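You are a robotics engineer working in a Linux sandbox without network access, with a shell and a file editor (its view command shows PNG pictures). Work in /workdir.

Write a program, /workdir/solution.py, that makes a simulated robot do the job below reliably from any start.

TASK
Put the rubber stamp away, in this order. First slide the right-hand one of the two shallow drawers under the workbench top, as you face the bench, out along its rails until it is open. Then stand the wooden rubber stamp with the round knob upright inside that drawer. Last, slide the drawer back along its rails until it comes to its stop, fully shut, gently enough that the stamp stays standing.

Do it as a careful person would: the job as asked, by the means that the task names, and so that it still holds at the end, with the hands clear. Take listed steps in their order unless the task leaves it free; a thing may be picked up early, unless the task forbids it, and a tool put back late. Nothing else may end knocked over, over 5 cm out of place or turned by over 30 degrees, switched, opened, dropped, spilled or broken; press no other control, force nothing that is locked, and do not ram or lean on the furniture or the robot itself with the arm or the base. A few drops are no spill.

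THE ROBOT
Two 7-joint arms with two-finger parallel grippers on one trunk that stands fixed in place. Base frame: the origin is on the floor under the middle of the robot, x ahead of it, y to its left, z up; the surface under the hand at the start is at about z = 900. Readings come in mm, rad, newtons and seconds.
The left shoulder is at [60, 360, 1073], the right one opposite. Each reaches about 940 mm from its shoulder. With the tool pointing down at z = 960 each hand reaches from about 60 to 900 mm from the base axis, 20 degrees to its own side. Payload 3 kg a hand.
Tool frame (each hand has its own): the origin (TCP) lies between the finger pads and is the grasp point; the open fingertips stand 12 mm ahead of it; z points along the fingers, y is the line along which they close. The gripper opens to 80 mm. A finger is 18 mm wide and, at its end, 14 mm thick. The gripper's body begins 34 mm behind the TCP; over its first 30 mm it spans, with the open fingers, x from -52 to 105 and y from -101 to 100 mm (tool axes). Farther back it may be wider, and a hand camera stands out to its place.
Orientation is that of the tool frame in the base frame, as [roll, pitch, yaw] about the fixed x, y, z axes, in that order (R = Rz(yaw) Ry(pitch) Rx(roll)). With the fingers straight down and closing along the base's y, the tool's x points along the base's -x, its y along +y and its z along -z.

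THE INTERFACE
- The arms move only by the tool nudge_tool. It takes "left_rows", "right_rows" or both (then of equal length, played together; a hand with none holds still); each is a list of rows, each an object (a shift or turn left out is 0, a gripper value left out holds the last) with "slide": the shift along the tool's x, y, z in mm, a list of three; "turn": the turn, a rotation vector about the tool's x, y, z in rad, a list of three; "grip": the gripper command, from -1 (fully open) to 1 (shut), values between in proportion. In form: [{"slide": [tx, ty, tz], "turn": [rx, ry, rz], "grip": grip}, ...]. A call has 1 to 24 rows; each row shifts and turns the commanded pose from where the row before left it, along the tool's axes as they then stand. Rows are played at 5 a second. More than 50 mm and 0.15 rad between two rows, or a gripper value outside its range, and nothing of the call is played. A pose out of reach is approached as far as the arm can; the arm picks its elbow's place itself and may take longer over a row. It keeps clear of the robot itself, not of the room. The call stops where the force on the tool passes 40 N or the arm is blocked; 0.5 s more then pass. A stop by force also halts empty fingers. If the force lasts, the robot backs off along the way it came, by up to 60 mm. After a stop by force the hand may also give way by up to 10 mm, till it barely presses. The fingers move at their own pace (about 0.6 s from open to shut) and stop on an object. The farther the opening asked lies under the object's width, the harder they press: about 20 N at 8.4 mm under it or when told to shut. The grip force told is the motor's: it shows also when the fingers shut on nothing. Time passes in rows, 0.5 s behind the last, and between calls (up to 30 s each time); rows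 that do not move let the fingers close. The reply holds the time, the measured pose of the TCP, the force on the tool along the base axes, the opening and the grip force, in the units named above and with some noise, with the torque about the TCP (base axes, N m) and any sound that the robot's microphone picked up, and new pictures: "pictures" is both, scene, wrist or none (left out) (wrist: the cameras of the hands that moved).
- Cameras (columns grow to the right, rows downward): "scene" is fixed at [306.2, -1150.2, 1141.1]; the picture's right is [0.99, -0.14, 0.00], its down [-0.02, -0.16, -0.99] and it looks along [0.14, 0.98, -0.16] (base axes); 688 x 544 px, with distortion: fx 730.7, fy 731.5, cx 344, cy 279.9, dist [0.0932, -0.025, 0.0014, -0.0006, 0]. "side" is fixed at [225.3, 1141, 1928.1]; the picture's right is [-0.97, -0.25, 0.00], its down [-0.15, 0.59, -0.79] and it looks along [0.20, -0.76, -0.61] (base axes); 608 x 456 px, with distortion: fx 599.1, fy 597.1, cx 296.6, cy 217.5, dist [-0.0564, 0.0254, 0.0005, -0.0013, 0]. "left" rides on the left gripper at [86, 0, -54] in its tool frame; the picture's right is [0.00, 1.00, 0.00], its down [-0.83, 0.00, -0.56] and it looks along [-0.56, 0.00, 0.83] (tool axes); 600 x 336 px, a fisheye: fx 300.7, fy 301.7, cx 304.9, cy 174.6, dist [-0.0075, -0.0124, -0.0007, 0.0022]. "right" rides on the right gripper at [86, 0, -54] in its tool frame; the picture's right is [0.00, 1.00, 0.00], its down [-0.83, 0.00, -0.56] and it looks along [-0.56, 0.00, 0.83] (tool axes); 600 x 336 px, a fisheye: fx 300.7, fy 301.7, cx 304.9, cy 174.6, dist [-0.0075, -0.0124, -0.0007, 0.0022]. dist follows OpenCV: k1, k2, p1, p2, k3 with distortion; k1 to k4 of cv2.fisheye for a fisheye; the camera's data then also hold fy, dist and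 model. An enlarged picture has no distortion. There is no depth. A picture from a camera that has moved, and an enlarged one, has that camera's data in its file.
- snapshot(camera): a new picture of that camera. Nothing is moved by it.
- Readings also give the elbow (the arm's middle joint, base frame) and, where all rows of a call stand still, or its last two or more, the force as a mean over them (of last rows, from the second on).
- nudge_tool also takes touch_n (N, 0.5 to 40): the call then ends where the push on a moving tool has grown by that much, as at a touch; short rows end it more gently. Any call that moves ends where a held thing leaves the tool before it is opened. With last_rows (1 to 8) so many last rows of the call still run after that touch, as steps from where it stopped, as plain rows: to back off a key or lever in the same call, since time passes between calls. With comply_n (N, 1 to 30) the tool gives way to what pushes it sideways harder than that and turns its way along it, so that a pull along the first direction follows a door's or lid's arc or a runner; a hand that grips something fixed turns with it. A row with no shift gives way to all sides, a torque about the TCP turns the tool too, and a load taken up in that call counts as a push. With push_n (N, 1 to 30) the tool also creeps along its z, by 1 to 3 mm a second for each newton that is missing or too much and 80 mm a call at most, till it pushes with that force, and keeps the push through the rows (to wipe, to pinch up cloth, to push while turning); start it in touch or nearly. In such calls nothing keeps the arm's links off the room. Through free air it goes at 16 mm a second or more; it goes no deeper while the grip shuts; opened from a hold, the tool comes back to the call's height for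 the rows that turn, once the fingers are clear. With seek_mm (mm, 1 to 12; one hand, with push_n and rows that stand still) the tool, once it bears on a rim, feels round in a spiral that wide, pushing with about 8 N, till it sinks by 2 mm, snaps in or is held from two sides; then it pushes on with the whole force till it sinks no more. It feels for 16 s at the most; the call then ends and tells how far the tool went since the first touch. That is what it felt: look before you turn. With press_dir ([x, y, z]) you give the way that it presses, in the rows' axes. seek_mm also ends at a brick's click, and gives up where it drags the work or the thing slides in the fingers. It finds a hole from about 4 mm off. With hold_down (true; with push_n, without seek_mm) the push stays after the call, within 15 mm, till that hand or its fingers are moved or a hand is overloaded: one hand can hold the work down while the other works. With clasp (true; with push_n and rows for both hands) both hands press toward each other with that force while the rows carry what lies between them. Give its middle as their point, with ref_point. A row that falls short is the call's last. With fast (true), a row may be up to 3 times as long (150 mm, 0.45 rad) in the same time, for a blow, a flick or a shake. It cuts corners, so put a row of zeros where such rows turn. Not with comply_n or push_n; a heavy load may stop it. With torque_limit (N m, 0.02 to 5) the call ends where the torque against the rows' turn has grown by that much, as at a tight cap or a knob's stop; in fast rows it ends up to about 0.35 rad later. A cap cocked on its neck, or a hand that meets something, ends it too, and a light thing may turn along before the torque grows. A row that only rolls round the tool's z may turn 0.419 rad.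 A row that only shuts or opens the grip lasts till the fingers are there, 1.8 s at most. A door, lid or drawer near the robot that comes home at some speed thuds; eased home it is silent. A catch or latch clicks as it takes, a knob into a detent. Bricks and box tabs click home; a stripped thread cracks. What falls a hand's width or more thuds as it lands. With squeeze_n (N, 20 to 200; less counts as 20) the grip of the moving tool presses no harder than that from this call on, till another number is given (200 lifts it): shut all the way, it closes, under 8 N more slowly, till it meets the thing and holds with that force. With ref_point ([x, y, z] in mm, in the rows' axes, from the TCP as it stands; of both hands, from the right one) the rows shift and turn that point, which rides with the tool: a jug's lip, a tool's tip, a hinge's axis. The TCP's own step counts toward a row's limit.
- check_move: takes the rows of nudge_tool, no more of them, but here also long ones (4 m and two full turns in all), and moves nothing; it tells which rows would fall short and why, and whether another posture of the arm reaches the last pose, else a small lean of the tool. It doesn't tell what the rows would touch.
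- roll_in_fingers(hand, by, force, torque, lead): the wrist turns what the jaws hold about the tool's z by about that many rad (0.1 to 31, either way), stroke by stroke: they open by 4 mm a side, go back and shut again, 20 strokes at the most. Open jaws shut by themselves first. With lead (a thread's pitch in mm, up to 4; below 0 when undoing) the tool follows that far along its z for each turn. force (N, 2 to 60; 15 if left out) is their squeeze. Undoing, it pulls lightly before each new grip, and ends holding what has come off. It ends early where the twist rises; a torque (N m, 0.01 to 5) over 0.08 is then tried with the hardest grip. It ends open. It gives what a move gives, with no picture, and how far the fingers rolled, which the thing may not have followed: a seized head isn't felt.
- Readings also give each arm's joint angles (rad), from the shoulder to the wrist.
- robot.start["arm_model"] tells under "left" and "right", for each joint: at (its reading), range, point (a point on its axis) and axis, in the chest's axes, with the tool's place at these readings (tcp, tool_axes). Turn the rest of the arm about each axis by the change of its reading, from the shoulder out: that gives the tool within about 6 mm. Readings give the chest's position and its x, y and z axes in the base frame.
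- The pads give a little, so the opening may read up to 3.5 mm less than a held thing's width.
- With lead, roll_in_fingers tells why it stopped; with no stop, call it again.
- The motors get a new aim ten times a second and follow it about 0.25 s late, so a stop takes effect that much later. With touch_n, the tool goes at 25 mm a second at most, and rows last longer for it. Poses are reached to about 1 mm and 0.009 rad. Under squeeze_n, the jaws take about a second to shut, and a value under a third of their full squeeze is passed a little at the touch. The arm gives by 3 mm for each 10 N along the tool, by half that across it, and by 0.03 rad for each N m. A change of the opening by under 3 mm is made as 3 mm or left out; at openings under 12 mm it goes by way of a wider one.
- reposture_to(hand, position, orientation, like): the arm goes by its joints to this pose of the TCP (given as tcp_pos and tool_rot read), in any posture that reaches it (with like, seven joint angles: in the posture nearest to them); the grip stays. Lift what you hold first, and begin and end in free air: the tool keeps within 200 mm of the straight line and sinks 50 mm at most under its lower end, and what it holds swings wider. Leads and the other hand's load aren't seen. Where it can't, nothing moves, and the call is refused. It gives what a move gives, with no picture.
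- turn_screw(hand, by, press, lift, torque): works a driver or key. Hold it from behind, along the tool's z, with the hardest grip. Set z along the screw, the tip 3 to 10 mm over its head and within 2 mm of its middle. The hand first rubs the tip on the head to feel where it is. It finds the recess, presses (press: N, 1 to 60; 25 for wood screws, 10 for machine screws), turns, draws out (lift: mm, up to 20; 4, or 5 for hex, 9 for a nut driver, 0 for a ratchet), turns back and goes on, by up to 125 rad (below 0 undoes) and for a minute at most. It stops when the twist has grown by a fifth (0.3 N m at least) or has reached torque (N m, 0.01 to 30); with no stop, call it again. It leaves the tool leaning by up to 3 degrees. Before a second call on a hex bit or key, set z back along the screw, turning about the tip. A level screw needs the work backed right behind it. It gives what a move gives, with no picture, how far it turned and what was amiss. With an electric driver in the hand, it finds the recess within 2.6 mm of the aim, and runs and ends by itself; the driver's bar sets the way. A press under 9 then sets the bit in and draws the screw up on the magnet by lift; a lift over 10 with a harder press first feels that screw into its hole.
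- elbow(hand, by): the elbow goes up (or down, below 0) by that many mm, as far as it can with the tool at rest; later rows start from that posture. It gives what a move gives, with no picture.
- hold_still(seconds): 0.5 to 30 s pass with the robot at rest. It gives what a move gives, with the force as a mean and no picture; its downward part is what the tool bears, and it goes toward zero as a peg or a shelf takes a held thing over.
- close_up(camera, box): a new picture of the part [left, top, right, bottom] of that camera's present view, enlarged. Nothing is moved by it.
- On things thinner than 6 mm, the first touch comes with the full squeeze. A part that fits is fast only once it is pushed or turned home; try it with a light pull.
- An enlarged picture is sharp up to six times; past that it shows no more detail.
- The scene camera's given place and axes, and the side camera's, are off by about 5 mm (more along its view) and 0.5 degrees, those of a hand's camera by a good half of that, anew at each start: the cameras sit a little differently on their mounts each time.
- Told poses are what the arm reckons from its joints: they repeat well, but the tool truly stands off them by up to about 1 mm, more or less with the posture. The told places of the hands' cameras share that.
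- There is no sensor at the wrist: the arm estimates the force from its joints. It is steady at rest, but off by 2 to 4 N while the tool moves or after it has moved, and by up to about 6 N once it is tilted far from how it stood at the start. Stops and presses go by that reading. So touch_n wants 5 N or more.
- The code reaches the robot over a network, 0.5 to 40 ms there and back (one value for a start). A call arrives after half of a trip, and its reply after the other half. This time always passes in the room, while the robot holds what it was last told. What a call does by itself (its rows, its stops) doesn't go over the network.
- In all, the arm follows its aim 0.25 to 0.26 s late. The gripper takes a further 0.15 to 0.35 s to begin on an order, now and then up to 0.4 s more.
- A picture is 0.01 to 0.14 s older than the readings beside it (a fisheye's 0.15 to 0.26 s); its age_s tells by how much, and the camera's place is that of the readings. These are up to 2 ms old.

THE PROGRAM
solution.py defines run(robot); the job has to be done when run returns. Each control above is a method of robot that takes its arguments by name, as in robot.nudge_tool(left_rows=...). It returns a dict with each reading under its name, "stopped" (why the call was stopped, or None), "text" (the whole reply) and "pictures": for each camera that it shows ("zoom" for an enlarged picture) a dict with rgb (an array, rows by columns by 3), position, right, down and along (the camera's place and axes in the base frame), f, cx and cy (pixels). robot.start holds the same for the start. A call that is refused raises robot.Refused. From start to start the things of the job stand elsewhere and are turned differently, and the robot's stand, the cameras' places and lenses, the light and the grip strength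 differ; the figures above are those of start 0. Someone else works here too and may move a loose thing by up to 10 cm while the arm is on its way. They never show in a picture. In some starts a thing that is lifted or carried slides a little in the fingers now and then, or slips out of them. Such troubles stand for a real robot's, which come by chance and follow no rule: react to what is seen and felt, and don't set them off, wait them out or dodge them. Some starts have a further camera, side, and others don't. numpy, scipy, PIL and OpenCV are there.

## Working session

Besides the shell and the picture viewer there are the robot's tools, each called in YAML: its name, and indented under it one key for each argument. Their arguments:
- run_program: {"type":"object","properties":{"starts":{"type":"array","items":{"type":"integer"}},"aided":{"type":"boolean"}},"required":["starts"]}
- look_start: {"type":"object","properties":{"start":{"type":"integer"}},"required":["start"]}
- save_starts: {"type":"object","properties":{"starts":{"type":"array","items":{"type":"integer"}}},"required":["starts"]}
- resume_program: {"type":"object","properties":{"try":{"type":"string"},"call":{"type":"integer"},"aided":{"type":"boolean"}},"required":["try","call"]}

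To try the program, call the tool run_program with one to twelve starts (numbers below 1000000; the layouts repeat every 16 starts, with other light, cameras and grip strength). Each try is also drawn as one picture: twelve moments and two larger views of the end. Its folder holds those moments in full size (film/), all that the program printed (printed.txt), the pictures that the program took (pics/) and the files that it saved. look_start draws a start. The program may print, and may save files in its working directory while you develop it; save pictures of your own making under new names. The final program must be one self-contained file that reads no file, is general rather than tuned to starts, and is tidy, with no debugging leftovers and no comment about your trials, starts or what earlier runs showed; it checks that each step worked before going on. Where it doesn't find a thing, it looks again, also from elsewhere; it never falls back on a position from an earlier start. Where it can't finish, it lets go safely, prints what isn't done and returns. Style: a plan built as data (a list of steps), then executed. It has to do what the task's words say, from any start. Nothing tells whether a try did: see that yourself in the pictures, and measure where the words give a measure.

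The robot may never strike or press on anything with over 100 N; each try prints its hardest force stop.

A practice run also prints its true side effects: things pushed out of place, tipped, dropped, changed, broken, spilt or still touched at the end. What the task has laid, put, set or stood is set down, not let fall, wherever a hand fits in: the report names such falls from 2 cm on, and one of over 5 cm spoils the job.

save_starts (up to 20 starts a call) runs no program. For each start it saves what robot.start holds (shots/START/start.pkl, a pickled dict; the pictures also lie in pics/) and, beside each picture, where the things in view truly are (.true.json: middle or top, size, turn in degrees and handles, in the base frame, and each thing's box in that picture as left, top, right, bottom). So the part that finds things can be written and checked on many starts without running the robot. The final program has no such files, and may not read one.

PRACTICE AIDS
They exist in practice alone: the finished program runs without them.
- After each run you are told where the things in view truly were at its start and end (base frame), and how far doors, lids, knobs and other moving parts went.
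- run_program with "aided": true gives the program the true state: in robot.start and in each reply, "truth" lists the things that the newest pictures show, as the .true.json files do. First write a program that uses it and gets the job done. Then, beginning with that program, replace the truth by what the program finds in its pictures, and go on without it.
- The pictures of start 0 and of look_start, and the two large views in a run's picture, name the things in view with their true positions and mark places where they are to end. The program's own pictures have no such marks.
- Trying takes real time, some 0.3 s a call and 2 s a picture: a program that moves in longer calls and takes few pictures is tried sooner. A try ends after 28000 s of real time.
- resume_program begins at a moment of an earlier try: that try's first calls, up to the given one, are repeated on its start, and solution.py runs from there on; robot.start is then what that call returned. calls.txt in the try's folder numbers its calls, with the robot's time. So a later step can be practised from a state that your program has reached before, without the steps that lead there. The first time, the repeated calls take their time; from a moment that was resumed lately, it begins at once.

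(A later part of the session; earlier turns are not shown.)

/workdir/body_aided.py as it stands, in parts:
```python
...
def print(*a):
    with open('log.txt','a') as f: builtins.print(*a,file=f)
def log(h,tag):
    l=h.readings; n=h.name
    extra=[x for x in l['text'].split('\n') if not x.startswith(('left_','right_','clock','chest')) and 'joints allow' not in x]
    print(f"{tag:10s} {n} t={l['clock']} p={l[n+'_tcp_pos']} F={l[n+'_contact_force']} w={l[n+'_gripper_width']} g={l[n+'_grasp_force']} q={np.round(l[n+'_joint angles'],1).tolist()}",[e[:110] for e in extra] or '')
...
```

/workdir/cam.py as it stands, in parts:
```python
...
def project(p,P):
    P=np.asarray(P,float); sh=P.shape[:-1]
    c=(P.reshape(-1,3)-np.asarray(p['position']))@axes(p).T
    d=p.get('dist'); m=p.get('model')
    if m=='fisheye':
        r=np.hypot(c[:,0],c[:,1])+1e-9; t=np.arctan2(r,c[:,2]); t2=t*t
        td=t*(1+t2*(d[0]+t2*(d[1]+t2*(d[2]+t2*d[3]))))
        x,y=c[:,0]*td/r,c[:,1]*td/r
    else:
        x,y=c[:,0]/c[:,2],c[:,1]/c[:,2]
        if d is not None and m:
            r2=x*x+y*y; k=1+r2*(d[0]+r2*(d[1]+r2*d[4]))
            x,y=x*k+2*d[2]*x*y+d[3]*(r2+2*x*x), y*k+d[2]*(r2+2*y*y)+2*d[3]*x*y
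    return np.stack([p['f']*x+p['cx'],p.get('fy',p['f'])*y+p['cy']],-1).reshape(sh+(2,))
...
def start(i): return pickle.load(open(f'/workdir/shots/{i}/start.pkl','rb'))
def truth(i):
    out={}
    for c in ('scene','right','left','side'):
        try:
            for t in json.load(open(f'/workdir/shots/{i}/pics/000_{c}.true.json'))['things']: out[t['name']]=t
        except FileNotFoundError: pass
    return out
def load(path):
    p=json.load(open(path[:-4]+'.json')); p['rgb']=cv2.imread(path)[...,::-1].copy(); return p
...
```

```bash
cd /workdir && cat > p_head.py <<'E'
"""Put the rubber stamp away in the right-hand drawer of the workbench.

Lengths are mm, angles rad, forces N; positions are in the robot's base frame.
"""
from dataclasses import dataclass, replace
from itertools import product
from typing import Callable

import cv2
import numpy as np
from scipy.ndimage import map_coordinates
from scipy.optimize import minimize
from scipy.spatial.transform import Rotation

UP = np.array([0.0, 0.0, 1.0])

# The robot.
SHOULDER = {"left": np.array([60.0, 360.0, 1073.0]), "right": np.array([60.0, -360.0, 1073.0])}
PARK = {"left": np.array([330.0, 420.0, 1200.0]), "right": np.array([330.0, -420.0, 1200.0])}
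STAND_FRONT, STAND_HALF_WIDTH = 160.0, 490.0
WRIST_OVER_TOOL = [1.0, 0.3, -0.1, 2.2, -1.7, 0.7, -2.3]
ELBOW_UP = [0.5, 0.0, 0.2, 1.9, 0.0, 1.25, 0.7]
FULL_OPENING, FINGERTIP = 80.0, 12.0
GIVE_ALONG, GIVE_ACROSS = 0.3, 0.15
PAD_OUTLINE = np.array([[9, 9.5, 9.4], [9, -0.8, 9.3], [-7.8, 0.7, 11.4],
                        [-8, 0.5, -5.6], [-8.4, 8.7, -5.6], [9, 9.7, -4.6]])

# The bench, measured from the middle of the shut drawer's handle bar.
TOP_Z, TOP_LENGTH, TOP_DEPTH, TOP_THICKNESS, TOP_OVERHANG = 900.0, 1880.0, 600.0, 36.0, 16.0
BAR_BELOW_TOP, BAR_FROM_END, BAR_RADIUS = 102.0, 518.0, 6.0
HALF_BOW = [(0, 8), (0, 20), (1, 32), (3, 44), (7, 54), (15, 61), (40, 56), (40, 72)]
FRONT_OUTER, FRONT_INNER, FRONT_ABOVE_BAR = 40.0, 58.0, 60.0
DRAWER_HALF_WIDTH, DRAWER_INNER_HALF_WIDTH, FLOOR_BELOW_BAR = 422.0, 390.0, 51.0
LONGEST_PULL, LEAST_OPEN = 450.0, 210.0

# The stamp, measured from the middle of its sole; its handle as (height, radius).
BLOCK = (31.0, 16.0, 19.0)
NECK = [(19, 8.5), (38, 7)]
KNOB = [(38, 7), (54, 13.6), (59, 14.9), (64, 15), (69, 13.5), (74, 10), (77, 5), (78, 0)]
KNOB_HEIGHT, KNOB_WIDTH = 62.0, 30.0

# Colours as log(red / green) and log(green / blue); the stamp's is counted from the bench's wood.
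GREY, WOOD, STAMP_OVER_WOOD = np.array([-0.04, 0.02]), np.array([0.13, 0.26]), np.array([0.16, 0.19])


class Failed(Exception):
    """A step did not do what it should."""


# ---------------------------------------------------------------- geometry

def unit(v):
    return v / np.linalg.norm(v, axis=-1, keepdims=True)


def wrap(angle):
    return (angle + np.pi) % (2 * np.pi) - np.pi


def heading(yaw):
    return np.array([np.cos(yaw), np.sin(yaw), 0.0])


def bearing(v):
    return np.arctan2(v[1], v[0])


def grid(*ranges):
    return np.array(list(product(*ranges)), float)


def span(reach, step):
    return np.arange(-reach, reach + step / 2, step)


def climb(score, start, steps):
    """The nearest maximum of score and its value; steps give the scale of each unknown."""
    found = minimize(lambda x: -score(start + x * steps), np.zeros(len(steps)), method="Nelder-Mead", options={
        "initial_simplex": np.vstack([np.zeros(len(steps)), np.eye(len(steps))]), "xatol": 0.05, "fatol": 1e-3})
    return start + found.x * steps, -found.fun


def pointing_down(yaw, lean=0.0):
    """Tool axes with the fingers down, leaning toward yaw; the camera rides behind them."""
    z = np.sin(lean) * heading(yaw) - np.cos(lean) * UP
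    y = heading(yaw + np.pi / 2)
    return np.column_stack([np.cross(y, z), y, z])


def facing_bar(yaw, dip, hand):
    """Tool axes for a level bar: the jaws close across it, the fingers dip below the horizontal."""
    z = np.cos(dip) * heading(yaw) - np.sin(dip) * UP
    x = heading(yaw + np.pi / 2) * (1 if hand == "right" else -1)
    return np.column_stack([x, np.cross(z, x), z])


@dataclass
class Bench:
    """The bench's frame: from the shut handle's middle, into the bench, to the left and up."""
    bar: np.ndarray
    yaw: float
    slid: float = 0.0

    @property
    def axes(self):
        return np.column_stack([heading(self.yaw), heading(self.yaw + np.pi / 2), UP])

    @property
    def inward(self):
        return heading(self.yaw)

    @property
    def top_z(self):
        return self.bar[2] + BAR_BELOW_TOP

    @property
    def floor_z(self):
        return self.bar[2] - FLOOR_BELOW_BAR

    def at(self, inward=0.0, left=0.0, up=0.0):
        return self.place(np.array([inward, left, up]))

    def place(self, points):
        return self.bar + points @ self.axes.T

    def local(self, points):
        return (points - self.bar) @ self.axes

    def on_top(self, point):
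        inward, left, _ = self.local(point)
        return -TOP_OVERHANG - 20 < inward < TOP_DEPTH - 100 and -BAR_FROM_END < left < TOP_LENGTH - BAR_FROM_END

    def in_drawer(self, point):
        inward, left, _ = self.local(point)
        return FRONT_INNER < inward + self.slid < TOP_DEPTH and abs(left) < DRAWER_INNER_HALF_WIDTH


def rings(profile):
    return np.array([radius * heading(angle) + height * UP
                     for height, radius in profile for angle in np.arange(16) * np.pi / 8])


BLOCK_CORNERS = grid([-1, 1], [-1, 1], [0, 1]) * BLOCK
STAMP_PARTS = [BLOCK_CORNERS, BLOCK_CORNERS[1::2], rings(NECK), rings(KNOB)]
STAMP_POINTS = np.vstack(STAMP_PARTS)
STAMP_RESTS = [Rotation.from_euler(axis, angle).as_matrix() for axis, angle in (("x", 0), ("x", 1.59), ("y", 1.92))]


@dataclass
class Stamp:
    """The stamp's pose: the middle of its knob and its axes."""
    knob: np.ndarray
    rot: np.ndarray

    @classmethod
    def resting(cls, x, y, yaw, rest, surface):
        rot = Rotation.from_euler("z", yaw).as_matrix() @ rest
        return cls(np.array([x, y, surface - cls(np.zeros(3), rot).lowest]), rot)

    @property
    def points(self):
        return self.knob + (STAMP_POINTS - KNOB_HEIGHT * UP) @ self.rot.T

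    @property
    def lowest(self):
        return self.points[:, 2].min()

    @property
    def tilt(self):
        return np.arccos(np.clip(self.rot[2, 2], -1, 1))

    @property
    def upright(self):
        return self.tilt < 0.35
E
cat > p_vision.py <<'E'


# ---------------------------------------------------------------- vision

def wood_tint(tints):
    """The wood's colour in a picture: the colour cast that best explains its wood and its greys."""
    casts = grid(span(0.18, 0.012), span(0.18, 0.012))

    def share(colour):
        return np.exp(-((tints - (colour + casts)[:, None]) ** 2).sum(-1) / 0.05 ** 2).mean(1)

    return WOOD + casts[np.argmax(share(WOOD) ** 0.5 + 0.4 * share(GREY) ** 0.5)]


class View:
    """A hand camera's picture: where its pixels look and what they seem to show."""

    def __init__(self, picture, tool_pos, tool_rot, opening, mount_error):
        self.axes = np.array([picture[key] for key in ("right", "down", "along")])
        self.position = picture["position"] + mount_error @ self.axes
        self.focal = np.array([picture["f"], picture["fy"]])
        self.centre = np.array([picture["cx"], picture["cy"]])
        self.lens = [*picture["dist"][::-1], 1.0]
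        self.tool_pos, self.tool_rot, self.opening = tool_pos, tool_rot, opening

        colour = np.log(cv2.GaussianBlur(picture["rgb"].astype(np.float32), (0, 0), 1.0) + 4)
        self.shade = colour.mean(-1)
        clear = cv2.circle(np.zeros(self.shade.shape, np.uint8), self.centre.astype(int).tolist(),
                           int(1.05 * picture["f"]), 1, -1)
        for finger in self.on_fingers(np.vstack([grid([-11, 11], [-2, 16], [-7, 13]), grid([-12, 12], [16, 34], [-34])])):
            cv2.fillConvexPoly(clear, cv2.convexHull(self.project(finger).astype(np.int32)), 0)
        self.clear = clear > 0

        tint = -np.diff(colour)
        tint -= wood_tint(tint[self.clear][::150])
        warmth = tint @ STAMP_OVER_WOOD / (STAMP_OVER_WOOD @ STAMP_OVER_WOOD)
        off_hue = np.abs(tint @ unit(STAMP_OVER_WOOD[::-1] * [1, -1]))
        self.wood = np.where(self.clear, np.clip(np.minimum(2 * warmth + 1.7, 2 - off_hue / 0.06), 0, 1), np.nan)
        stamp = np.minimum.reduce([4 * (warmth - 0.45), 4 - off_hue / (0.02 + 0.012 * np.abs(warmth)), 6 - 2 * warmth])
        self.stamp = np.clip(stamp, -1, 1) * self.clear

    def on_fingers(self, points):
        """Points given from a pad's face, in the base frame, for both fingers."""
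        points = points + [0, self.opening / 2, 0]
        return self.tool_pos + np.array([points, points * [1, -1, 1]]) @ self.tool_rot.T

    def project(self, points):
        seen = (points - self.position) @ self.axes.T
        aside = np.linalg.norm(seen[..., :2], axis=-1, keepdims=True) + 1e-9
        angle = np.minimum(np.arctan2(aside, seen[..., 2:]), 1.5)
        return self.centre + self.focal * seen[..., :2] / aside * angle * np.polyval(self.lens, angle ** 2)

    def hit(self, pixel, height):
        """Where a pixel's ray meets a level plane."""
        flat = (pixel - self.centre) / self.focal
        angle = bent = np.linalg.norm(flat) + 1e-9
        for _ in range(6):
            angle = bent / np.polyval(self.lens, angle ** 2)
        ray = np.append(flat / bent * np.sin(angle), np.cos(angle)) @ self.axes
        return self.position + ray * (height - self.position[2]) / min(ray[2], -1e-3)

    @staticmethod
    def read(image, pixels):
        return map_coordinates(image, [pixels[..., 1], pixels[..., 0]], order=1, cval=np.nan)

    def sample(self, image, points):
        return self.read(image, self.project(points))


def mean_seen(values, axis):
    """The mean of the values that are not NaN, or 0."""
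    return np.nansum(values, axis) / np.maximum(np.isfinite(values).sum(axis), 1)


def fit_mount_error(view):
    """How far the camera sits from its told place, from where it sees the dark finger pads."""
    corners = view.on_fingers(PAD_OUTLINE)[:, :, None]
    rim = corners + np.linspace(0.12, 0.88, 6)[:, None] * (np.roll(corners, -1, 1) - corners)
    pixels = view.project(rim)
    outward = unit(pixels[:, :, -1:] - pixels[:, :, :1])[..., ::-1] * [1, -1]
    outward *= np.sign(((pixels - pixels.mean((1, 2), keepdims=True)) * outward).sum((2, 3), keepdims=True))

    def contrast(errors):
        edge = view.project(rim - (errors @ view.axes)[..., None, None, None, :])
        step = view.read(view.shade, edge + 1.5 * outward) - view.read(view.shade, edge - 1.5 * outward)
        return mean_seen(np.tanh(2 * step), (-1, -2, -3))

    errors = grid(span(7, 0.7), span(7, 0.7), span(12, 3))
    error, quality = climb(contrast, errors[contrast(errors).argmax()], np.array([0.5, 0.5, 2]))
    return error if quality > 0.55 else None


def fit_outline(views):
    """Lay the top's outline over the wood that the views agree on; also tells if its right end was seen."""
    cell, count = 10.0, 201
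    plane = grid(span(cell * (count - 1), cell), span(cell * (count - 1), cell), [TOP_Z - TOP_THICKNESS / 2])
    wood = np.fmin.reduce([view.sample(view.wood, plane) for view in views]).reshape(2 * count - 1, -1)
    votes = np.nan_to_num(wood - 0.5).astype(np.float32)
    best = (-np.inf,)
    for yaw in span(np.radians(110), np.radians(2)):
        turn = cv2.getRotationMatrix2D((count - 1, count - 1), -np.degrees(yaw), 1)
        sums = cv2.boxFilter(cv2.warpAffine(votes, turn, votes.shape), -1, (int(TOP_LENGTH / cell), int(TOP_DEPTH / cell)),
                             anchor=(0, 0), normalize=False, borderType=cv2.BORDER_CONSTANT)[count + 20:]
        ahead, left = np.unravel_index(sums.argmax(), sums.shape)
        best = max(best, (sums.max(), yaw, (ahead + 20.5) * cell, (left - count + 0.5) * cell))
    total, yaw, ahead, left = best
    if total * cell ** 2 < 2e4:
        raise Failed("no workbench top in view")
    bench = Bench(np.zeros(3), yaw)
    bench.bar = bench.at(ahead + TOP_OVERHANG, left + BAR_FROM_END, TOP_Z - BAR_BELOW_TOP)
    beyond = bench.place(grid([20, 60, 100], -BAR_FROM_END - np.array([40, 80]), [BAR_BELOW_TOP]))
    return bench, (np.fmin.reduce([view.sample(view.wood, beyond) for view in views]) < 0.5).mean() > 0.6


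def fit_edge(view, bench):
    """Turn and shift the bench's frame onto the top's lower front edge."""
    def moved(change):
        return Bench(bench.at(change[0]), bench.yaw + change[1])

    def contrast(change):
        edge = moved(change).place(grid([-TOP_OVERHANG], span(460, 10), [BAR_BELOW_TOP - TOP_THICKNESS]))
        across = np.array([1.5, 4, 8])[:, None, None] * bench.inward
        return np.nan_to_num(view.sample(view.wood, edge + across) - view.sample(view.wood, edge - across)).mean()

    change, quality = climb(contrast, max(grid(span(60, 4), span(0.1, 0.01)), key=contrast), np.array([2, 0.005]))
    if quality < 0.3:
        raise Failed("the top's front edge is not where it seemed to be")
    return moved(change)


def fit_handle(views, bench, reach):
    """The middle of the handle's bar, by the glints of its bow; reach bounds the search along the bench's axes."""
    bow = np.array([[inward, side * left, 0.0] for side in (1, -1) for inward, left in HALF_BOW])
    glints = []
    for view in views:
        blur = 0.3 * BAR_RADIUS * view.focal[0] / np.linalg.norm(bench.bar - view.position)
        shade = np.log(np.exp(view.shade) + 15)
        ridges = np.abs(cv2.GaussianBlur(shade, (0, 0), 1.5) - shade)
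        glints.append(np.where(view.clear, np.log(cv2.GaussianBlur(ridges, (0, 0), blur) + 0.004), np.nan))

    def contrast(shifts):
        points = bench.place(bow + shifts[..., None, :])
        total = 0
        for view, glint in zip(views, glints):
            aside = 2.2 * BAR_RADIUS * unit(np.cross(bench.bar - view.position, bench.axes[:, 1]))
            beside = np.fmax(view.sample(glint, points + aside), view.sample(glint, points - aside))
            total = total + np.nan_to_num(view.sample(glint, points) - beside).mean(-1)
        return total / len(views)

    shifts = grid(*(span(length, 2) for length in reach))
    scores = contrast(shifts)
    return bench.place(shifts[scores.argmax()]), scores.max()


class Sighting:
    """A patch of the stamp's colour in a view, against which poses of the stamp are scored."""

    def __init__(self, view, patch):
        rows, columns = np.nonzero(patch)
        self.view, self.area = view, len(rows)
        self.middle = np.array([columns.mean(), rows.mean()])
        margin = int(np.sqrt(self.area))
        self.corner = np.maximum([columns.min() - margin, rows.min() - margin], 0)
        self.evidence = view.stamp[self.corner[1]:rows.max() + margin, self.corner[0]:columns.max() + margin]
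        self.whole = view.clear[cv2.dilate(patch.astype(np.uint8), np.ones((7, 7))) > 0].all() \
            and not (patch[[0, -1]].any() or patch[:, [0, -1]].any())

    def score(self, stamp):
        """About 1 where the pose covers just the patch; the block's sides may carry a label."""
        pixels = (16 * (self.view.project(stamp.points) - self.corner)).astype(np.int32)
        block, *wooden = np.split(pixels, np.cumsum([len(part) for part in STAMP_PARTS[:-1]]))
        cover = np.zeros(self.evidence.shape, np.uint8)
        for part in wooden:
            cv2.fillConvexPoly(cover, cv2.convexHull(part), 255, cv2.LINE_AA, 4)
        sides = cv2.fillConvexPoly(cover.copy(), cv2.convexHull(block), 255, cv2.LINE_AA, 4) - cover
        return ((cover * self.evidence).sum() + (sides * np.maximum(self.evidence, -0.3)).sum()) / (255 * self.area)

    def surfaces(self, bench):
        """The heights of the surfaces on which a stamp would give a patch like this one."""
        for height, holds in ((bench.top_z, bench.on_top), (bench.floor_z, bench.in_drawer)):
            spot = self.view.hit(self.middle, height + 25)
            size = self.area * (np.linalg.norm(spot - self.view.position) / self.view.focal[0]) ** 2
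            if holds(spot) and 500 < size < 5000:
                yield height


def sightings(view):
    patches = cv2.morphologyEx((view.stamp > 0).astype(np.uint8), cv2.MORPH_OPEN, np.ones((2, 2)))
    count, labels = cv2.connectedComponents(cv2.dilate(patches, np.ones((9, 9))))
    found = [(labels == label) & (patches > 0) for label in range(1, count)]
    return [Sighting(view, patch) for patch in found if patch.sum() > 80]


def fit_resting(sighting, surface, rest):
    """The best pose for a sighting among those that rest in the given way, and its score."""
    def score(place):
        return sighting.score(Stamp.resting(*place, rest, surface))

    def centred(yaw):
        stamp = Stamp.resting(0, 0, yaw, rest, surface)
        middle = stamp.knob - 30 * stamp.rot[:, 2]
        return np.append((sighting.view.hit(sighting.middle, middle[2]) - middle)[:2], yaw)

    starts = sorted(map(centred, np.arange(12) * np.pi / 6), key=score)[-2:]
    place, quality = max((climb(score, start, np.array([4, 4, 0.2])) for start in starts), key=lambda fit: fit[1])
    return Stamp.resting(*place, rest, surface), quality


def fit_stamp(view, bench):
    """The stamp in a view, on the top or in the drawer, with its sighting; None if it is not there."""
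    fits = [(*fit_resting(sighting, surface, rest), sighting)
            for sighting in sightings(view) for surface in sighting.surfaces(bench) for rest in STAMP_RESTS]
    return max(fits, key=lambda fit: fit[1], default=None)
E
cat > dev.py <<'E'
import glob,re,json,cv2,numpy as np
import cam
exec(open('/workdir/p_head.py').read()+open('/workdir/p_vision.py').read())
np.set_printoptions(precision=2,suppress=True,linewidth=200)
_a=np.arcsin(0.562); _A=np.array([[0,1,0],[-np.cos(_a),0,-np.sin(_a)],[-np.sin(_a),0,np.cos(_a)]])
def mkview(p,err=None,opening=80):
    if isinstance(p,str): p=cam.load(p)
    R=Rotation.from_matrix(cam.axes(p).T@_A).as_matrix(); pos=np.array(p['position'])-R@[86.1,0,-54.3]
    v=View(p,pos,R,opening,np.zeros(3) if err is None else err); v.rgb=p['rgb']; return v
def true_bench(s):
    T=cam.truth(s%16); d=[t for n,t in T.items() if 'drawer' in n][0]; return Bench(np.array(d['handles'][0]),np.arctan2(-d['axis'][1],-d['axis'][0]))
def true_stamp(s):
    T=cam.truth(s%16); return [t for n,t in T.items() if 'stamp' in n][0]
def pics(r): return sorted(glob.glob(r+'/pics/*_left.png')+glob.glob(r+'/pics/*_right.png'))
def side(f): return 'left' if 'left' in f else 'right'
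def errs(r):
    return {n:fit_mount_error(mkview(f'{r}/pics/000_{n}.png')) for n in ('left','right')}
def draw(v,st,im,col=(0,255,0)):
    px=v.project(st.points)
    for part in np.split(px,np.cumsum([len(p) for p in STAMP_PARTS[:-1]])):
        cv2.polylines(im,[cv2.convexHull((part*16).astype(np.int32))],True,col,1,cv2.LINE_AA,4)
RUNS=sorted(glob.glob('/workdir/runs/009_*'))+['/workdir/runs/008_start13','/workdir/runs/008_start15']
def num(r): return int(r.split('start')[-1])
E
cat > t8.py <<'E'
from dev import *
import time
for r in RUNS:
    t=time.time(); s=num(r); E=errs(r); fs=pics(r); B=true_bench(s)
    V=[mkview(f,E[side(f)]) for f in fs[:7]]
    b,seen=fit_outline(V[:4])
    b2=fit_edge(V[5],b)
    bar,q=fit_handle([V[5]],b2,(10,150,0))
    b3=Bench(bar,b2.yaw)
    bar2,q2=fit_handle([V[5],V[6]],b3,(16,16,16))
    print(s,'outline',B.local(b.bar),round(np.degrees(b.yaw-B.yaw),1),seen,'edge',B.local(b2.bar)[:1],round(np.degrees(b2.yaw-B.yaw),2),'handle',B.local(bar),round(q,2),B.local(bar2),round(q2,2),round(time.time()-t,1))
E
python t8.py
```

```text
16 outline [-13. -18.   0.] 0.0 True edge [3.04] -0.4 handle [9.18 1.96 0.  ] 0.88 [ 5.16 -0.01  2.  ] 1.1 1.2
17 outline [ -5.22 -16.71   0.  ] 2.0 True edge [-0.04] -0.23 handle [ 6.02 -0.55  0.  ] 0.86 [ 2.02 -0.54  4.  ] 1.18 1.1
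18 outline [-13.  -8.   0.] 0.0 True edge [1.43] -0.4 handle [ 7.47 -2.04  0.  ] 0.87 [ 5.47 -2.03  2.  ] 1.15 1.1Traceback (most recent call last):
  File "/workdir/t8.py", line 7, in <module>
    b2=fit_edge(V[5],b)
  File "<string>", line 301, in fit_edge
dev.Failed: the top's front edge is not where it seemed to be
```

```bash
cd /workdir && cat > t9.py <<'E'
from dev import *
ims=[]
for r in RUNS[3:4]+RUNS[-1:]:
    s=num(r); E=errs(r); fs=pics(r); B=true_bench(s)
    V=[mkview(f,E[side(f)]) for f in fs[:7]]
    b,seen=fit_outline(V[:4]); print(B.local(b.bar),b.yaw,seen)
    row=[]
    for v in V[:4]+V[5:6]:
        im=np.where(np.isnan(v.wood)[...,None],[60,0,0],np.where(v.wood[...,None]>0.5,v.rgb[...,::-1]*0.5+[0,110,0],v.rgb[...,::-1])).astype(np.uint8)
        row.append(cv2.resize(im,None,fx=.6,fy=.6,interpolation=cv2.INTER_AREA))
    ims.append(np.hstack(row))
cv2.imwrite('v/a.jpg',np.vstack(ims))
E
python t9.py
```

```text
[-309.79 -997.83    0.  ] -1.9198621771937625 False
[ -4.   -26.69   0.  ] -0.7679448708775034 False
```

View /workdir/v/a.jpg

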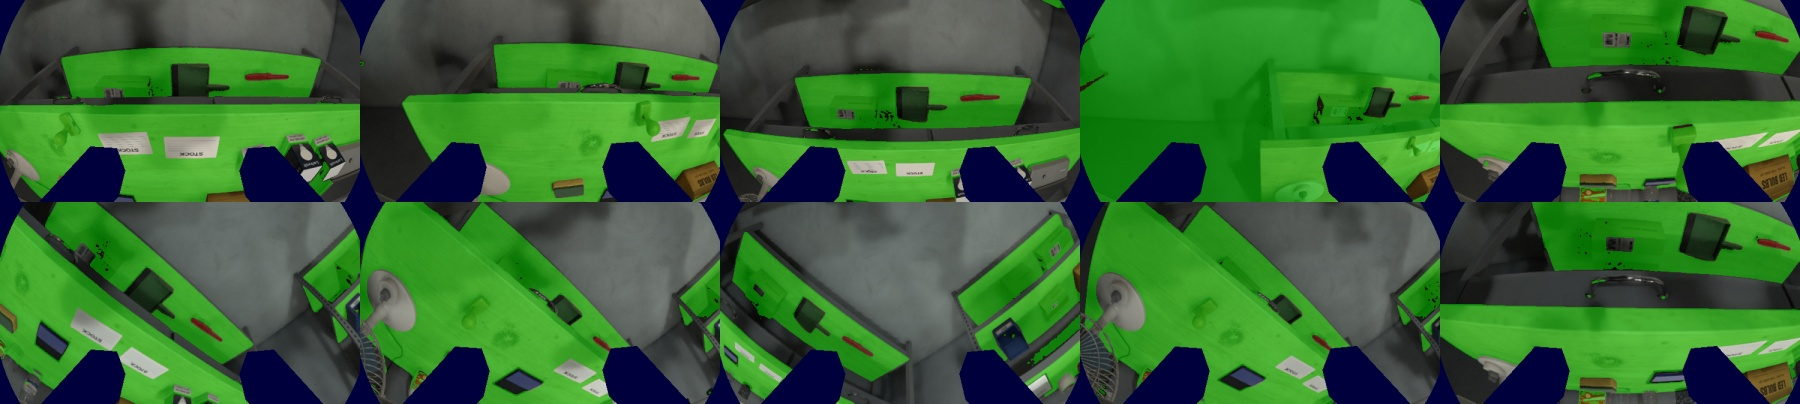

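```bash
cd /workdir && python - <<'E'
s=open('p_vision.py').read()
old=s[s.index("    def share(colour):"):s.index("class View:")]
new='''    def support(colour):
        return np.log(np.exp(-((tints - (colour + casts)[:, None]) ** 2).sum(-1) / 0.05 ** 2).mean(1) + 0.01)

    return WOOD + casts[np.argmax(support(WOOD) + 0.6 * support(GREY) - (casts ** 2).sum(1) / 0.15 ** 2)]


'''
open('p_vision.py','w').write(s.replace(old,new))
E
python t8.py
```

```text
16 outline [-13. -18.   0.] 0.0 True edge [3.04] -0.4 handle [9.18 1.96 0.  ] 0.88 [ 5.16 -0.01  2.  ] 1.1 1.1
17 outline [ -5.22 -16.71   0.  ] 2.0 True edge [0.14] -0.24 handle [ 6.2  -0.55  0.  ] 0.86 [ 2.2  -0.53  4.  ] 1.18 1.1
18 outline [-13.  -8.   0.] 0.0 True edge [1.43] -0.4 handle [ 7.47 -2.04  0.  ] 0.87 [ 5.47 -2.03  2.  ] 1.15 1.1
19 outline [-46.01 -19.6    0.  ] 10.0 True edge [-5.64] 0.6 handle [-3.76 -0.46  0.  ] 1.02 [-3.76 -0.46  0.  ] 1.24 1.1
20 outline [-44.72 -17.64   0.  ] 12.0 True edge [1.68] 0.09 handle [5.67 0.23 0.  ] 0.96 [ 5.67 -1.77  0.  ] 1.27 1.1
23 outline [-13.  -8.   0.] 0.0 True edge [-1.14] 0.17 handle [ 2.84 -1.99  0.  ] 0.92 [0.84 0.01 2.  ] 1.22 1.1Traceback (most recent call last):
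  File "/workdir/t8.py", line 7, in <module>
    b2=fit_edge(V[5],b)
  File "<string>", line 301, in fit_edge
dev.Failed: the top's front edge is not where it seemed to be
```

```bash
cd /workdir && cat > t9.py <<'E'
from dev import *
ims=[]
for r in [RUNS[i] for i in (3,4,6,-1)]:
    s=num(r); E=errs(r); fs=pics(r); B=true_bench(s)
    V=[mkview(f,E[side(f)]) for f in fs[:4]]
    plane=grid(np.arange(-200,1500,10),span(2000,10),[882])
    W=np.array([v.sample(v.wood,plane) for v in V]).reshape(4,170,-1)
    ims.append(np.hstack([np.nan_to_num(np.fmin.reduce(W),nan=.5),np.nan_to_num(np.nanmean(W,0),nan=.5)]))
cv2.imwrite('v/a.png',(np.vstack(ims)*255).astype(np.uint8))
E
python t9.py 2>/dev/null
```

```text
(no output)
```

View /workdir/v/a.png

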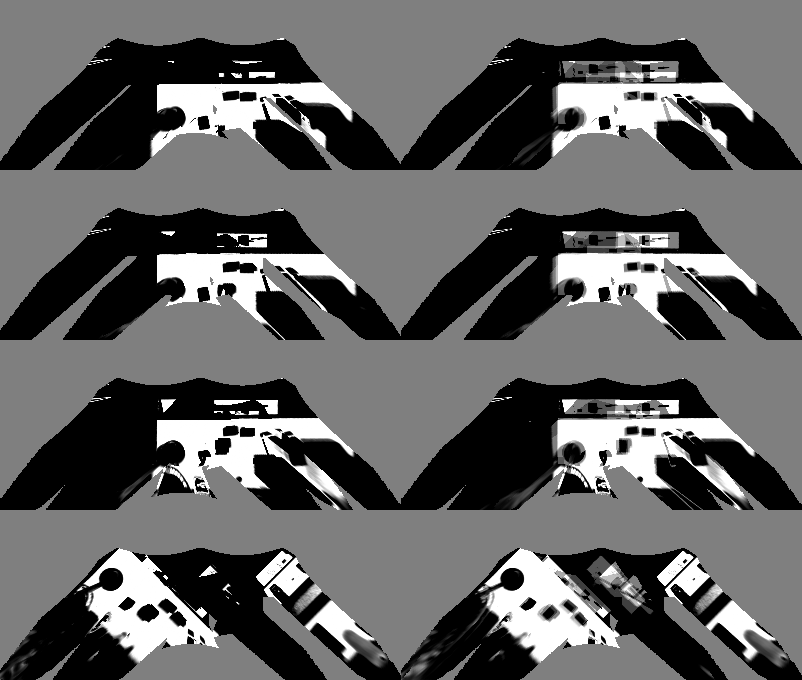

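```bash
cd /workdir && python - <<'E'
s=open('p_vision.py').read()
old=s[s.index("def fit_outline"):s.index("def fit_edge")]
new='''def fit_outline(views):
    """The bench, by the strip of wood along its front that all views agree on, and if its right end was seen."""
    cell, middle, margin, nearest = 10.0, 200, 6, 20
    plane = grid(span(cell * middle, cell), span(cell * middle, cell), [TOP_Z - TOP_THICKNESS / 2])
    wood = np.fmin.reduce([view.sample(view.wood, plane) for view in views]).reshape(2 * middle + 1, -1)
    votes = np.nan_to_num(wood - 0.5).astype(np.float32)
    strip = np.full((margin + 14, margin + int(TOP_LENGTH / cell)), -1, np.float32)
    strip[margin:, margin:] = 1
    fits = []
    for yaw in span(np.radians(110), np.radians(2)):
        turned = cv2.warpAffine(votes, cv2.getRotationMatrix2D((middle, middle), -np.degrees(yaw), 1), votes.shape)
        _, match, _, (left, ahead) = cv2.minMaxLoc(cv2.matchTemplate(turned[middle + nearest:], strip, cv2.TM_CCORR))
        fits.append((match / strip.size, yaw, (ahead + nearest + margin) * cell, (left - middle + margin) * cell))
    match, yaw, ahead, left = max(fits)
    if match < 0.1:
        raise Failed("no workbench top in view")
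    bench = Bench(np.zeros(3), yaw)
    bench.bar = bench.at(ahead + TOP_OVERHANG, left + BAR_FROM_END, TOP_Z - BAR_BELOW_TOP)
    beyond = bench.place(grid([20, 60, 100], -BAR_FROM_END - np.array([40, 80]), [BAR_BELOW_TOP]))
    return bench, (np.fmin.reduce([view.sample(view.wood, beyond) for view in views]) < 0.5).mean() > 0.6


'''
open('p_vision.py','w').write(s.replace(old,new))
E
python t8.py; cat > t10.py <<'E'
from dev import *
for s in range(16):
    S=cam.start(s); B=true_bench(s); V=[]
    for n in ('left','right'):
        v=mkview(S['pictures'][n]); V.append(mkview(S['pictures'][n],fit_mount_error(v)))
    b,seen=fit_outline(V); print(s,B.local(b.bar)[:2],round(np.degrees(b.yaw-B.yaw),1),seen,end=' | ')
E
python t10.py
```

```text
16 outline [-18. -13.   0.] 0.0 True edge [3.05] -0.37 handle [9.14 0.96 0.  ] 0.87 [ 7.13 -1.03  2.  ] 1.09 1.2
17 outline [ -0.4  -11.54   0.  ] 2.0 True edge [0.19] -0.27 handle [6.27 6.46 0.  ] 0.86 [2.25 0.47 4.  ] 1.17 1.1
18 outline [-8. -3.  0.] 0.0 True edge [1.48] -0.39 handle [ 7.48 -3.04  0.  ] 0.86 [ 3.5  -1.01  2.  ] 1.14 1.1
19 outline [-8. -3.  0.] 0.0 True edge [-5.71] 0.59 handle [-3.75  1.02  0.  ] 1.01 [-3.75  1.02  0.  ] 1.25 1.1
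20 outline [-8. -3.  0.] 0.0 True edge [1.63] 0.09 handle [ 5.63 -0.99  0.  ] 0.96 [ 5.63 -0.99  0.  ] 1.27 1.1
23 outline [-8. -3.  0.] 0.0 True edge [-1.15] 0.17 handle [ 2.84 -0.99  0.  ] 0.92 [ 0.84 -0.99  2.  ] 1.22 1.1
25 outline [-8. -3.  0.] 0.0 True edge [-1.85] 0.45 handle [ 4.15 -2.95  0.  ] 0.78 [ 2.14 -0.97  2.  ] 1.17 1.0
26 outline [ -8. -13.   0.] 0.0 True edge [-1.71] 0.32 handle [ 4.22 -0.97  0.  ] 0.85 [ 4.23 -2.97  0.  ] 1.06 1.1
13 outline [ -8. -13.   0.] 0.0 True edge [5.92] -0.49 handle [12.04  0.95  0.  ] 1.0 [10.   -3.03  2.  ] 1.18 1.1
15 outline [ -9.09 -21.78   0.  ] 1.0 False edge [-1.38] -0.73 handle [6.97 6.25 0.  ] 0.71 [4.9  0.28 0.  ] 1.07 1.1
0 [ -8. -13.] 0.0 True | 1 [-31.38 -22.19] 4.0 True | 2 [ 54.63 -89.16] -16.0 True | 3 [ -8. -33.] 0.0 True | 4 [ -8. -33.] 0.0 True | 5 [ -8. -23.] 0.0 True | 6 [-14.8  -24.41] 4.0 True | 7 [ 81.03 -21.16] -14.0 True | 8 [ -8. -23.] 0.0 True | 9 [ -8. -13.] 0.0 True | 10 [ -8. -13.] 0.0 True | 11 [ -8. -13.] 0.0 True | 12 [ 77.17 -25.42] -14.0 True | 13 [ -8. -23.] 0.0 True | 14 [ -8. -23.] 0.0 True | 15 [-21.33 -24.4 ] 7.0 False | 
```

```bash
cd /workdir && cat > t8b.py <<'E'
from dev import *
for r in RUNS:
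    s=num(r); E=errs(r); fs=pics(r); B=true_bench(s); out=[]
    for i in (5,4):
      for k in (1,0):
        v=mkview(fs[i],E['right']*k); b2=fit_edge(v,B); out+=[B.local(b2.bar)[0],np.degrees(b2.yaw-B.yaw)]
    print(s,cam.load(fs[5])['age_s'],E['right'],np.array(out),fit_mount_error(mkview(fs[5]))-E['right'])
E
python t8b.py
```

```text
16 0.18 [ 2.84 -1.25 -0.56] [ 3.09 -0.36  5.57 -0.39 -2.75  0.04 -1.18  0.04] [-0.04 -0.01 -0.07]
17 0.18 [-0.67  0.59  2.3 ] [ 0.19 -0.25 -0.78 -0.24 -2.48  0.08 -3.38  0.09] [ 0.03 -0.    0.02]
18 0.193 [ 0.18  1.6  -2.45] [ 1.51 -0.39 -1.39 -0.38  0.39 -0.27 -1.5  -0.28] [ 0.01  0.12 -0.05]
19 0.162 [-1.25  1.92  1.45] [-5.63  0.6  -9.3   0.61 -3.02  0.36 -5.4   0.37] [ 0.01  0.19 -0.27]
20 0.207 [ 1.61 -0.23 -1.31] [ 1.63  0.09  2.08  0.04  2.91 -0.01  3.13 -0.01] [-0.09  0.06  0.06]
23 0.224 [ 1.25  1.29 -2.26] [-1.15  0.17 -3.44  0.17  1.82  0.08  0.23  0.08] [-0.08  0.01  0.09]
25 0.166 [-2.28 -0.42 -0.96] [-1.88  0.46 -0.98  0.55  0.36  0.24  0.81  0.24] [ 0.08 -0.11 -0.11]
26 0.2 [3.01 1.17 0.94] [-1.78  0.31 -4.01  0.3   1.4  -0.04 -0.16 -0.01] [-0.04 -0.16  0.  ]
13 0.185 [-2.2   1.39 -0.96] [ 6.05 -0.51  3.39 -0.5   4.17 -0.15  2.8  -0.21] [-0.04 -0.16 -0.31]
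15 0.231 [-2.21 -0.2  -1.21] [-1.02 -0.77 -0.85 -0.74  2.9  -1.14  3.08 -1.13] [ 0.08 -0.07  0.04]
```

```bash
cd /workdir && cat > t11.py <<'E'
from dev import *
import time,sys
def seelog(r):
    import os
    f=r+'/log.txt' if os.path.exists(r+'/log.txt') else r+'/printed.txt'
    return [(m[1],eval(m[2])) for m in re.finditer(r'see (\w+) (.*)',open(f).read())]
ims=[]
for r in RUNS:
    s=num(r); E=errs(r); fs=pics(r)[7:]; B=true_bench(s); B.slid=238 if s==15 else 415
    row=[]; txt=f'{s}'
    for f,(tag,t) in zip(fs,seelog(r)):
        if tag not in ('survey','view','near','placed') or not t: continue
        v=mkview(f,E[side(f)],70 if tag=='placed' else 80); t0=time.time(); fit=fit_stamp(v,B)
        if not fit: txt+=f' | {tag} none'; continue
        st,q,sg=fit; true=np.array(t[0])+[0,0,23]
        e=(st.knob-true)@v.tool_rot if t[2]<10 else st.knob-st.rot[:,2]*23-t[0]
        txt+=f' | {tag} {np.round(e,1)} tilt {np.degrees(st.tilt):.0f} q {q:.2f} {"" if sg.whole else "cut"}'
        if tag in ('view','near') and s in (16,20,26,13,15):
            im=(255*(v.rgb[...,::-1]/255.)**.7).astype(np.uint8); im=np.ascontiguousarray(im); im2=im.copy(); draw(v,st,im)
            c=sg.middle.astype(int); ev=cv2.cvtColor(((v.stamp+1)*127).astype(np.uint8),cv2.COLOR_GRAY2BGR)
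            ims.append(np.hstack([cv2.getRectSubPix(x,(170,200),(float(c[0]),float(c[1]))) for x in (im,ev)]))
    print(txt)
cv2.imwrite('v/a.png',np.vstack([np.hstack(ims[0::2]),np.hstack(ims[1::2])]))
E
time python t11.py
```

```text
16 | survey [-4.2 -1.6 -0. ] tilt 0 q 0.71 cut | view [ 0.8 -0.4 -0.4] tilt 0 q 0.83  | near [-1.2 -1.1  0.6] tilt 0 q 0.84  | placed [ 1.2 -0.2 -0.6] tilt 0 q 0.79 
17 | survey [ 4.  -0.2  0. ] tilt 0 q 0.70  | view [ 0.8 -0.2 -0.1] tilt 0 q 0.88  | near [ 1.3 -0.7 -0.2] tilt 0 q 0.87  | placed [ 0.4  0.6 -0.1] tilt 0 q 0.85 
18 | survey [ 5.2 -1.7 -0. ] tilt 0 q 0.86  | view [ 1.8 -1.4 -0.1] tilt 0 q 0.88  | near [ 2.6 -1.  -0.2] tilt 0 q 0.88  | placed [ 2.8  0.9 -0.2] tilt 0 q 0.85 
19 | survey [ 6.   0.1 -0. ] tilt 0 q 0.83  | view [-3.6 -2.6  0. ] tilt 0 q 0.88  | near [ 0.1 -1.9  0. ] tilt 0 q 0.88  | placed [ 30.4 -24.9   6.9] tilt 110 q 0.42 
20 | survey none | view [-3.8 -1.3  1.8] tilt 0 q 0.85  | near [ 1.8 -1.5 -0.9] tilt 0 q 0.84  | placed [ 0.4 -0.9 -0.2] tilt 0 q 0.81 
23 | survey [ 1.3  0.1 -0. ] tilt 0 q 0.87 cut | view [ 0.1  0.2 -0. ] tilt 0 q 0.86  | near [ 0.8 -0.8 -0.2] tilt 0 q 0.85  | placed [ 0.6  0.9 -0.2] tilt 0 q 0.83 
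25 | survey [-4.7 -1.7  0. ] tilt 0 q 0.83 cut | view [ 1.6  0.1 -1. ] tilt 0 q 0.84  | near [ 3.2 -0.5 -2. ] tilt 0 q 0.83  | placed [ 0.2 -1.3 -0.1] tilt 0 q 0.83 cut
26 | survey [ 1.5 -2.2  0. ] tilt 0 q 0.87  | view [ 0.7 -0.2 -0.2] tilt 0 q 0.91  | near [ 2.7 -1.4 -0.9] tilt 0 q 0.90  | placed [ 1.2 -0.8 -0.4] tilt 0 q 0.85 
13 | survey none | view [ 0.5  0.6 -0.4] tilt 0 q 0.81  | near [-1.1  0.1  0.9] tilt 0 q 0.80  | placed [-3.2 -0.2  2.7] tilt 0 q 0.79 cut
15 | survey none | view [-0.1  0.1 -0. ] tilt 0 q 0.84  | near [-0.8  0.  -0.2] tilt 0 q 0.89  | placed [-0.   0.5 -0. ] tilt 0 q 0.84 
real	0m9.373s
user	0m9.414s
sys	0m0.127s
```

View /workdir/v/a.png

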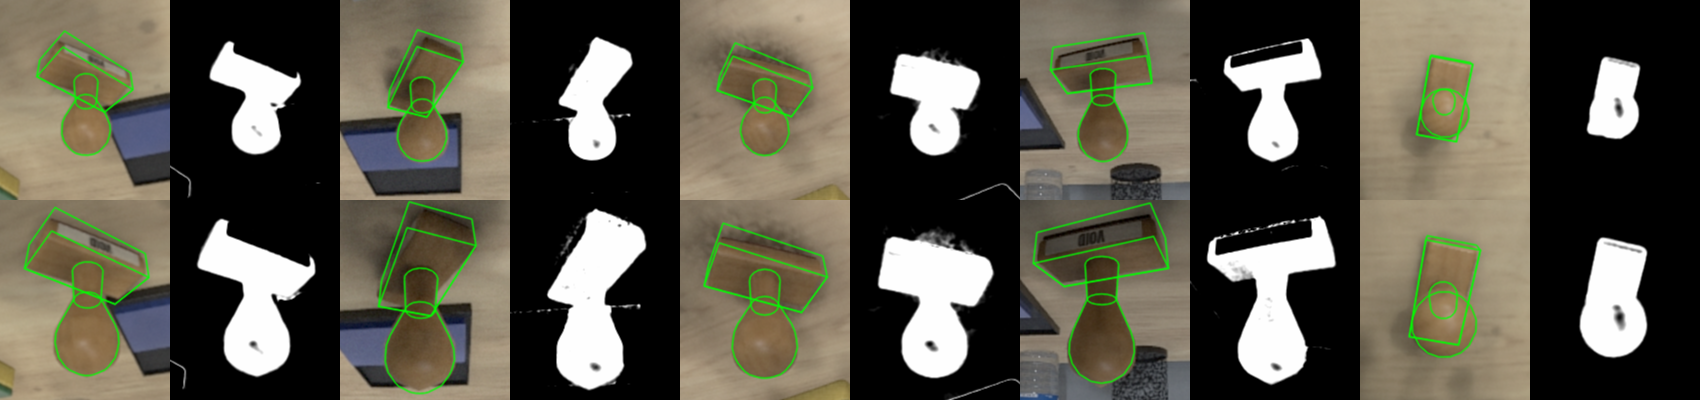

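```bash
cd /workdir && cat > t12.py <<'E'
from dev import *
r=RUNS[3]; E=errs(r); B=true_bench(19); B.slid=415; ims=[]
for n,op in ((64,0),(66,0),(71,70),(73,70)):
    v=mkview(f'{r}/pics/{n:03d}_left.png',E['left'],op); fit=fit_stamp(v,B)
    im=np.ascontiguousarray((255*(v.rgb[...,::-1]/255.)**.7).astype(np.uint8))
    if fit:
        st,q,sg=fit; print(n,st.knob-st.rot[:,2]*23,np.degrees(st.tilt),q,sg.whole,[round(fit_resting(sg,747,x)[1],2) for x in STAMP_RESTS]); draw(v,st,im)
    ev=cv2.cvtColor(((v.stamp+1)*127).astype(np.uint8),cv2.COLOR_GRAY2BGR)
    ims.append(cv2.resize(np.vstack([im,ev]),None,fx=.7,fy=.7,interpolation=cv2.INTER_AREA))
cv2.imwrite('v/a.png',np.hstack(ims))
E
python t12.py
```

```text
64 [629.06  52.43 762.61] 91.1002894258009 -0.726477706170356 True [np.float64(-1.33), np.float64(-0.73), np.float64(-1.1)]
66 [643.7   73.3  762.61] 91.1002894258009 0.09103062599595405 False [np.float64(-0.16), np.float64(0.09), np.float64(-0.39)]
71 [650.36  49.12 769.95] 110.00789666511805 0.4172057499397604 True [np.float64(0.22), np.float64(-0.21), np.float64(0.42)]
73 [615.18  75.92 762.61] 91.1002894258009 -0.1417228020324783 True [np.float64(-0.26), np.float64(-0.14), np.float64(-0.19)]
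```

View /workdir/v/a.png

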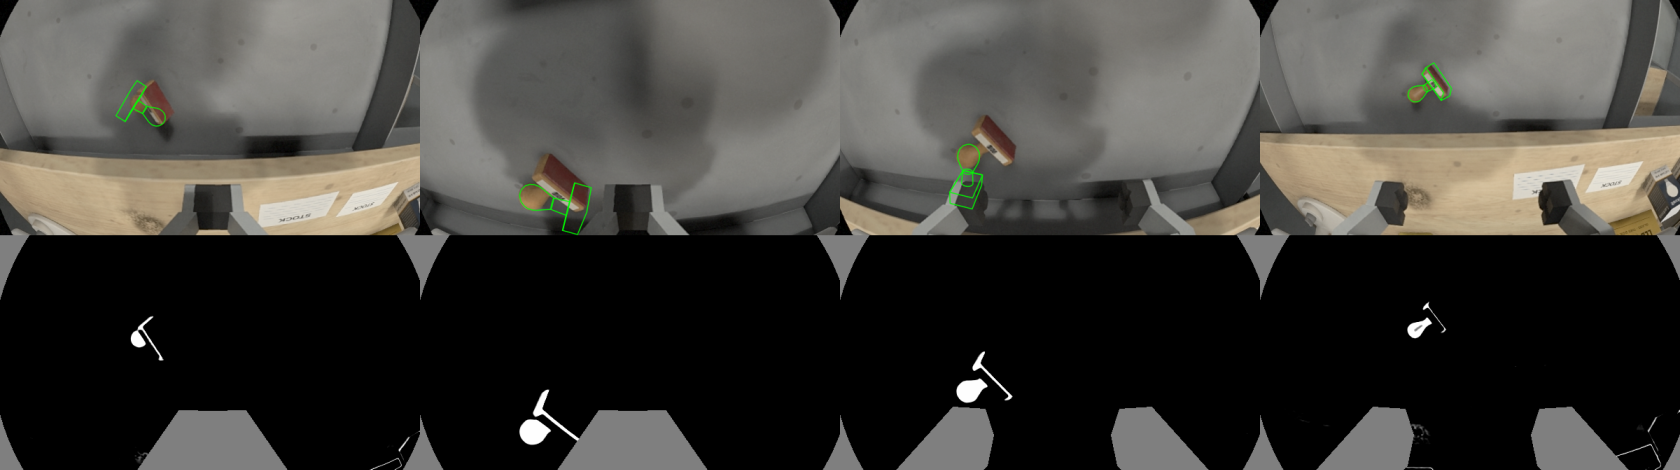

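```bash
cd /workdir && cat > t13.py <<'E'
from dev import *
def T(f):
    p=cam.load(f); v=mkview(p); c=np.log(cv2.GaussianBlur(p['rgb'].astype(np.float32),(0,0),1.0)+4); t=-np.diff(c); w=wood_tint(t[v.clear][::150]); return t-w,c.mean(-1),w
def line(f,a,b,n=16):
    t,L,w=T(f); P=np.linspace(a,b,n).astype(int); print(f[-24:],'wood',w)
    print('  RG',t[P[:,1],P[:,0],0]); print('  GB',t[P[:,1],P[:,0],1]); print('  L ',L[P[:,1],P[:,0]])
line('runs/009_start19/pics/071_left.png',(222,168),(178,226),24)
line('runs/009_start19/pics/066_left.png',(215,225),(180,275),24)
line('runs/009_start16/pics/051_left.png',(306,50),(296,84),17)
line('runs/008_start13/pics/051_left.png',(280,50),(284,90),20)
E
python t13.py
```

```text
tart19/pics/071_left.png wood [0.15 0.28]
  RG [-0.14 -0.13  0.22  0.67  0.57  0.5   0.56  0.47  0.32  0.18 -0.05 -0.1  -0.09 -0.07 -0.11  0.    0.14  0.17  0.17  0.18  0.18  0.18  0.18  0.17]
  GB [-0.25 -0.25 -0.17 -0.12 -0.13 -0.14 -0.13 -0.13  0.03  0.17 -0.12 -0.15 -0.15 -0.15 -0.22 -0.11  0.2   0.26  0.24  0.25  0.23  0.23  0.23  0.22]
  L  [4.15 4.09 3.55 3.13 3.29 3.41 3.38 3.56 3.9  4.23 4.84 4.91 4.93 4.48 3.81 3.81 3.93 4.03 4.2  4.24 4.32 4.32 4.32 4.35]
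tart19/pics/066_left.png wood [0.17 0.28]
  RG [-0.14 -0.15 -0.15 -0.15 -0.14 -0.09  0.54  0.69  0.73  0.73  0.68  0.64  0.55  0.54  0.5   0.43  0.33  0.26  0.13 -0.03 -0.11 -0.11 -0.04  0.17]
  GB [-0.24 -0.24 -0.25 -0.25 -0.25 -0.25 -0.17 -0.14 -0.12 -0.16 -0.13 -0.12 -0.13 -0.11 -0.12 -0.11 -0.08  0.14  0.13 -0.08 -0.15 -0.15 -0.08  0.25]
  L  [4.19 4.21 4.21 4.18 4.09 3.99 3.29 3.22 3.18 3.22 3.27 3.32 3.42 3.43 3.48 3.6  3.95 4.04 4.41 4.79 4.94 4.93 4.74 4.25]
tart16/pics/051_left.png wood [0.14 0.27]
  RG [ 0.01  0.02  0.02  0.02  0.03  0.01 -0.06 -0.08 -0.04  0.07  0.14  0.14  0.16  0.16  0.17  0.18  0.17]
  GB [ 0.02  0.01  0.01  0.02  0.01 -0.05 -0.11 -0.12 -0.09  0.07  0.17  0.16  0.22  0.23  0.25  0.25  0.26]
  L  [4.52 4.5  4.46 4.4  4.32 4.3  4.56 4.69 4.68 4.47 4.4  4.39 4.23 4.14 4.04 3.99 4.02]
tart13/pics/051_left.png wood [0.12 0.2 ]
  RG [-0.01 -0.01  0.1   0.11 -0.02 -0.04 -0.04 -0.03  0.01  0.13  0.15  0.16  0.16  0.15  0.15  0.13  0.14  0.16  0.15  0.13]
  GB [-0.02 -0.02  0.03  0.02 -0.04 -0.04 -0.03 -0.04 -0.01  0.17  0.22  0.17  0.16  0.15  0.15  0.14  0.13  0.12  0.13  0.15]
  L  [4.3  4.17 3.41 3.34 4.01 4.09 4.13 4.16 4.12 3.88 3.94 3.89 3.81 3.77 3.67 3.63 3.55 3.5  3.55 3.57]
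```

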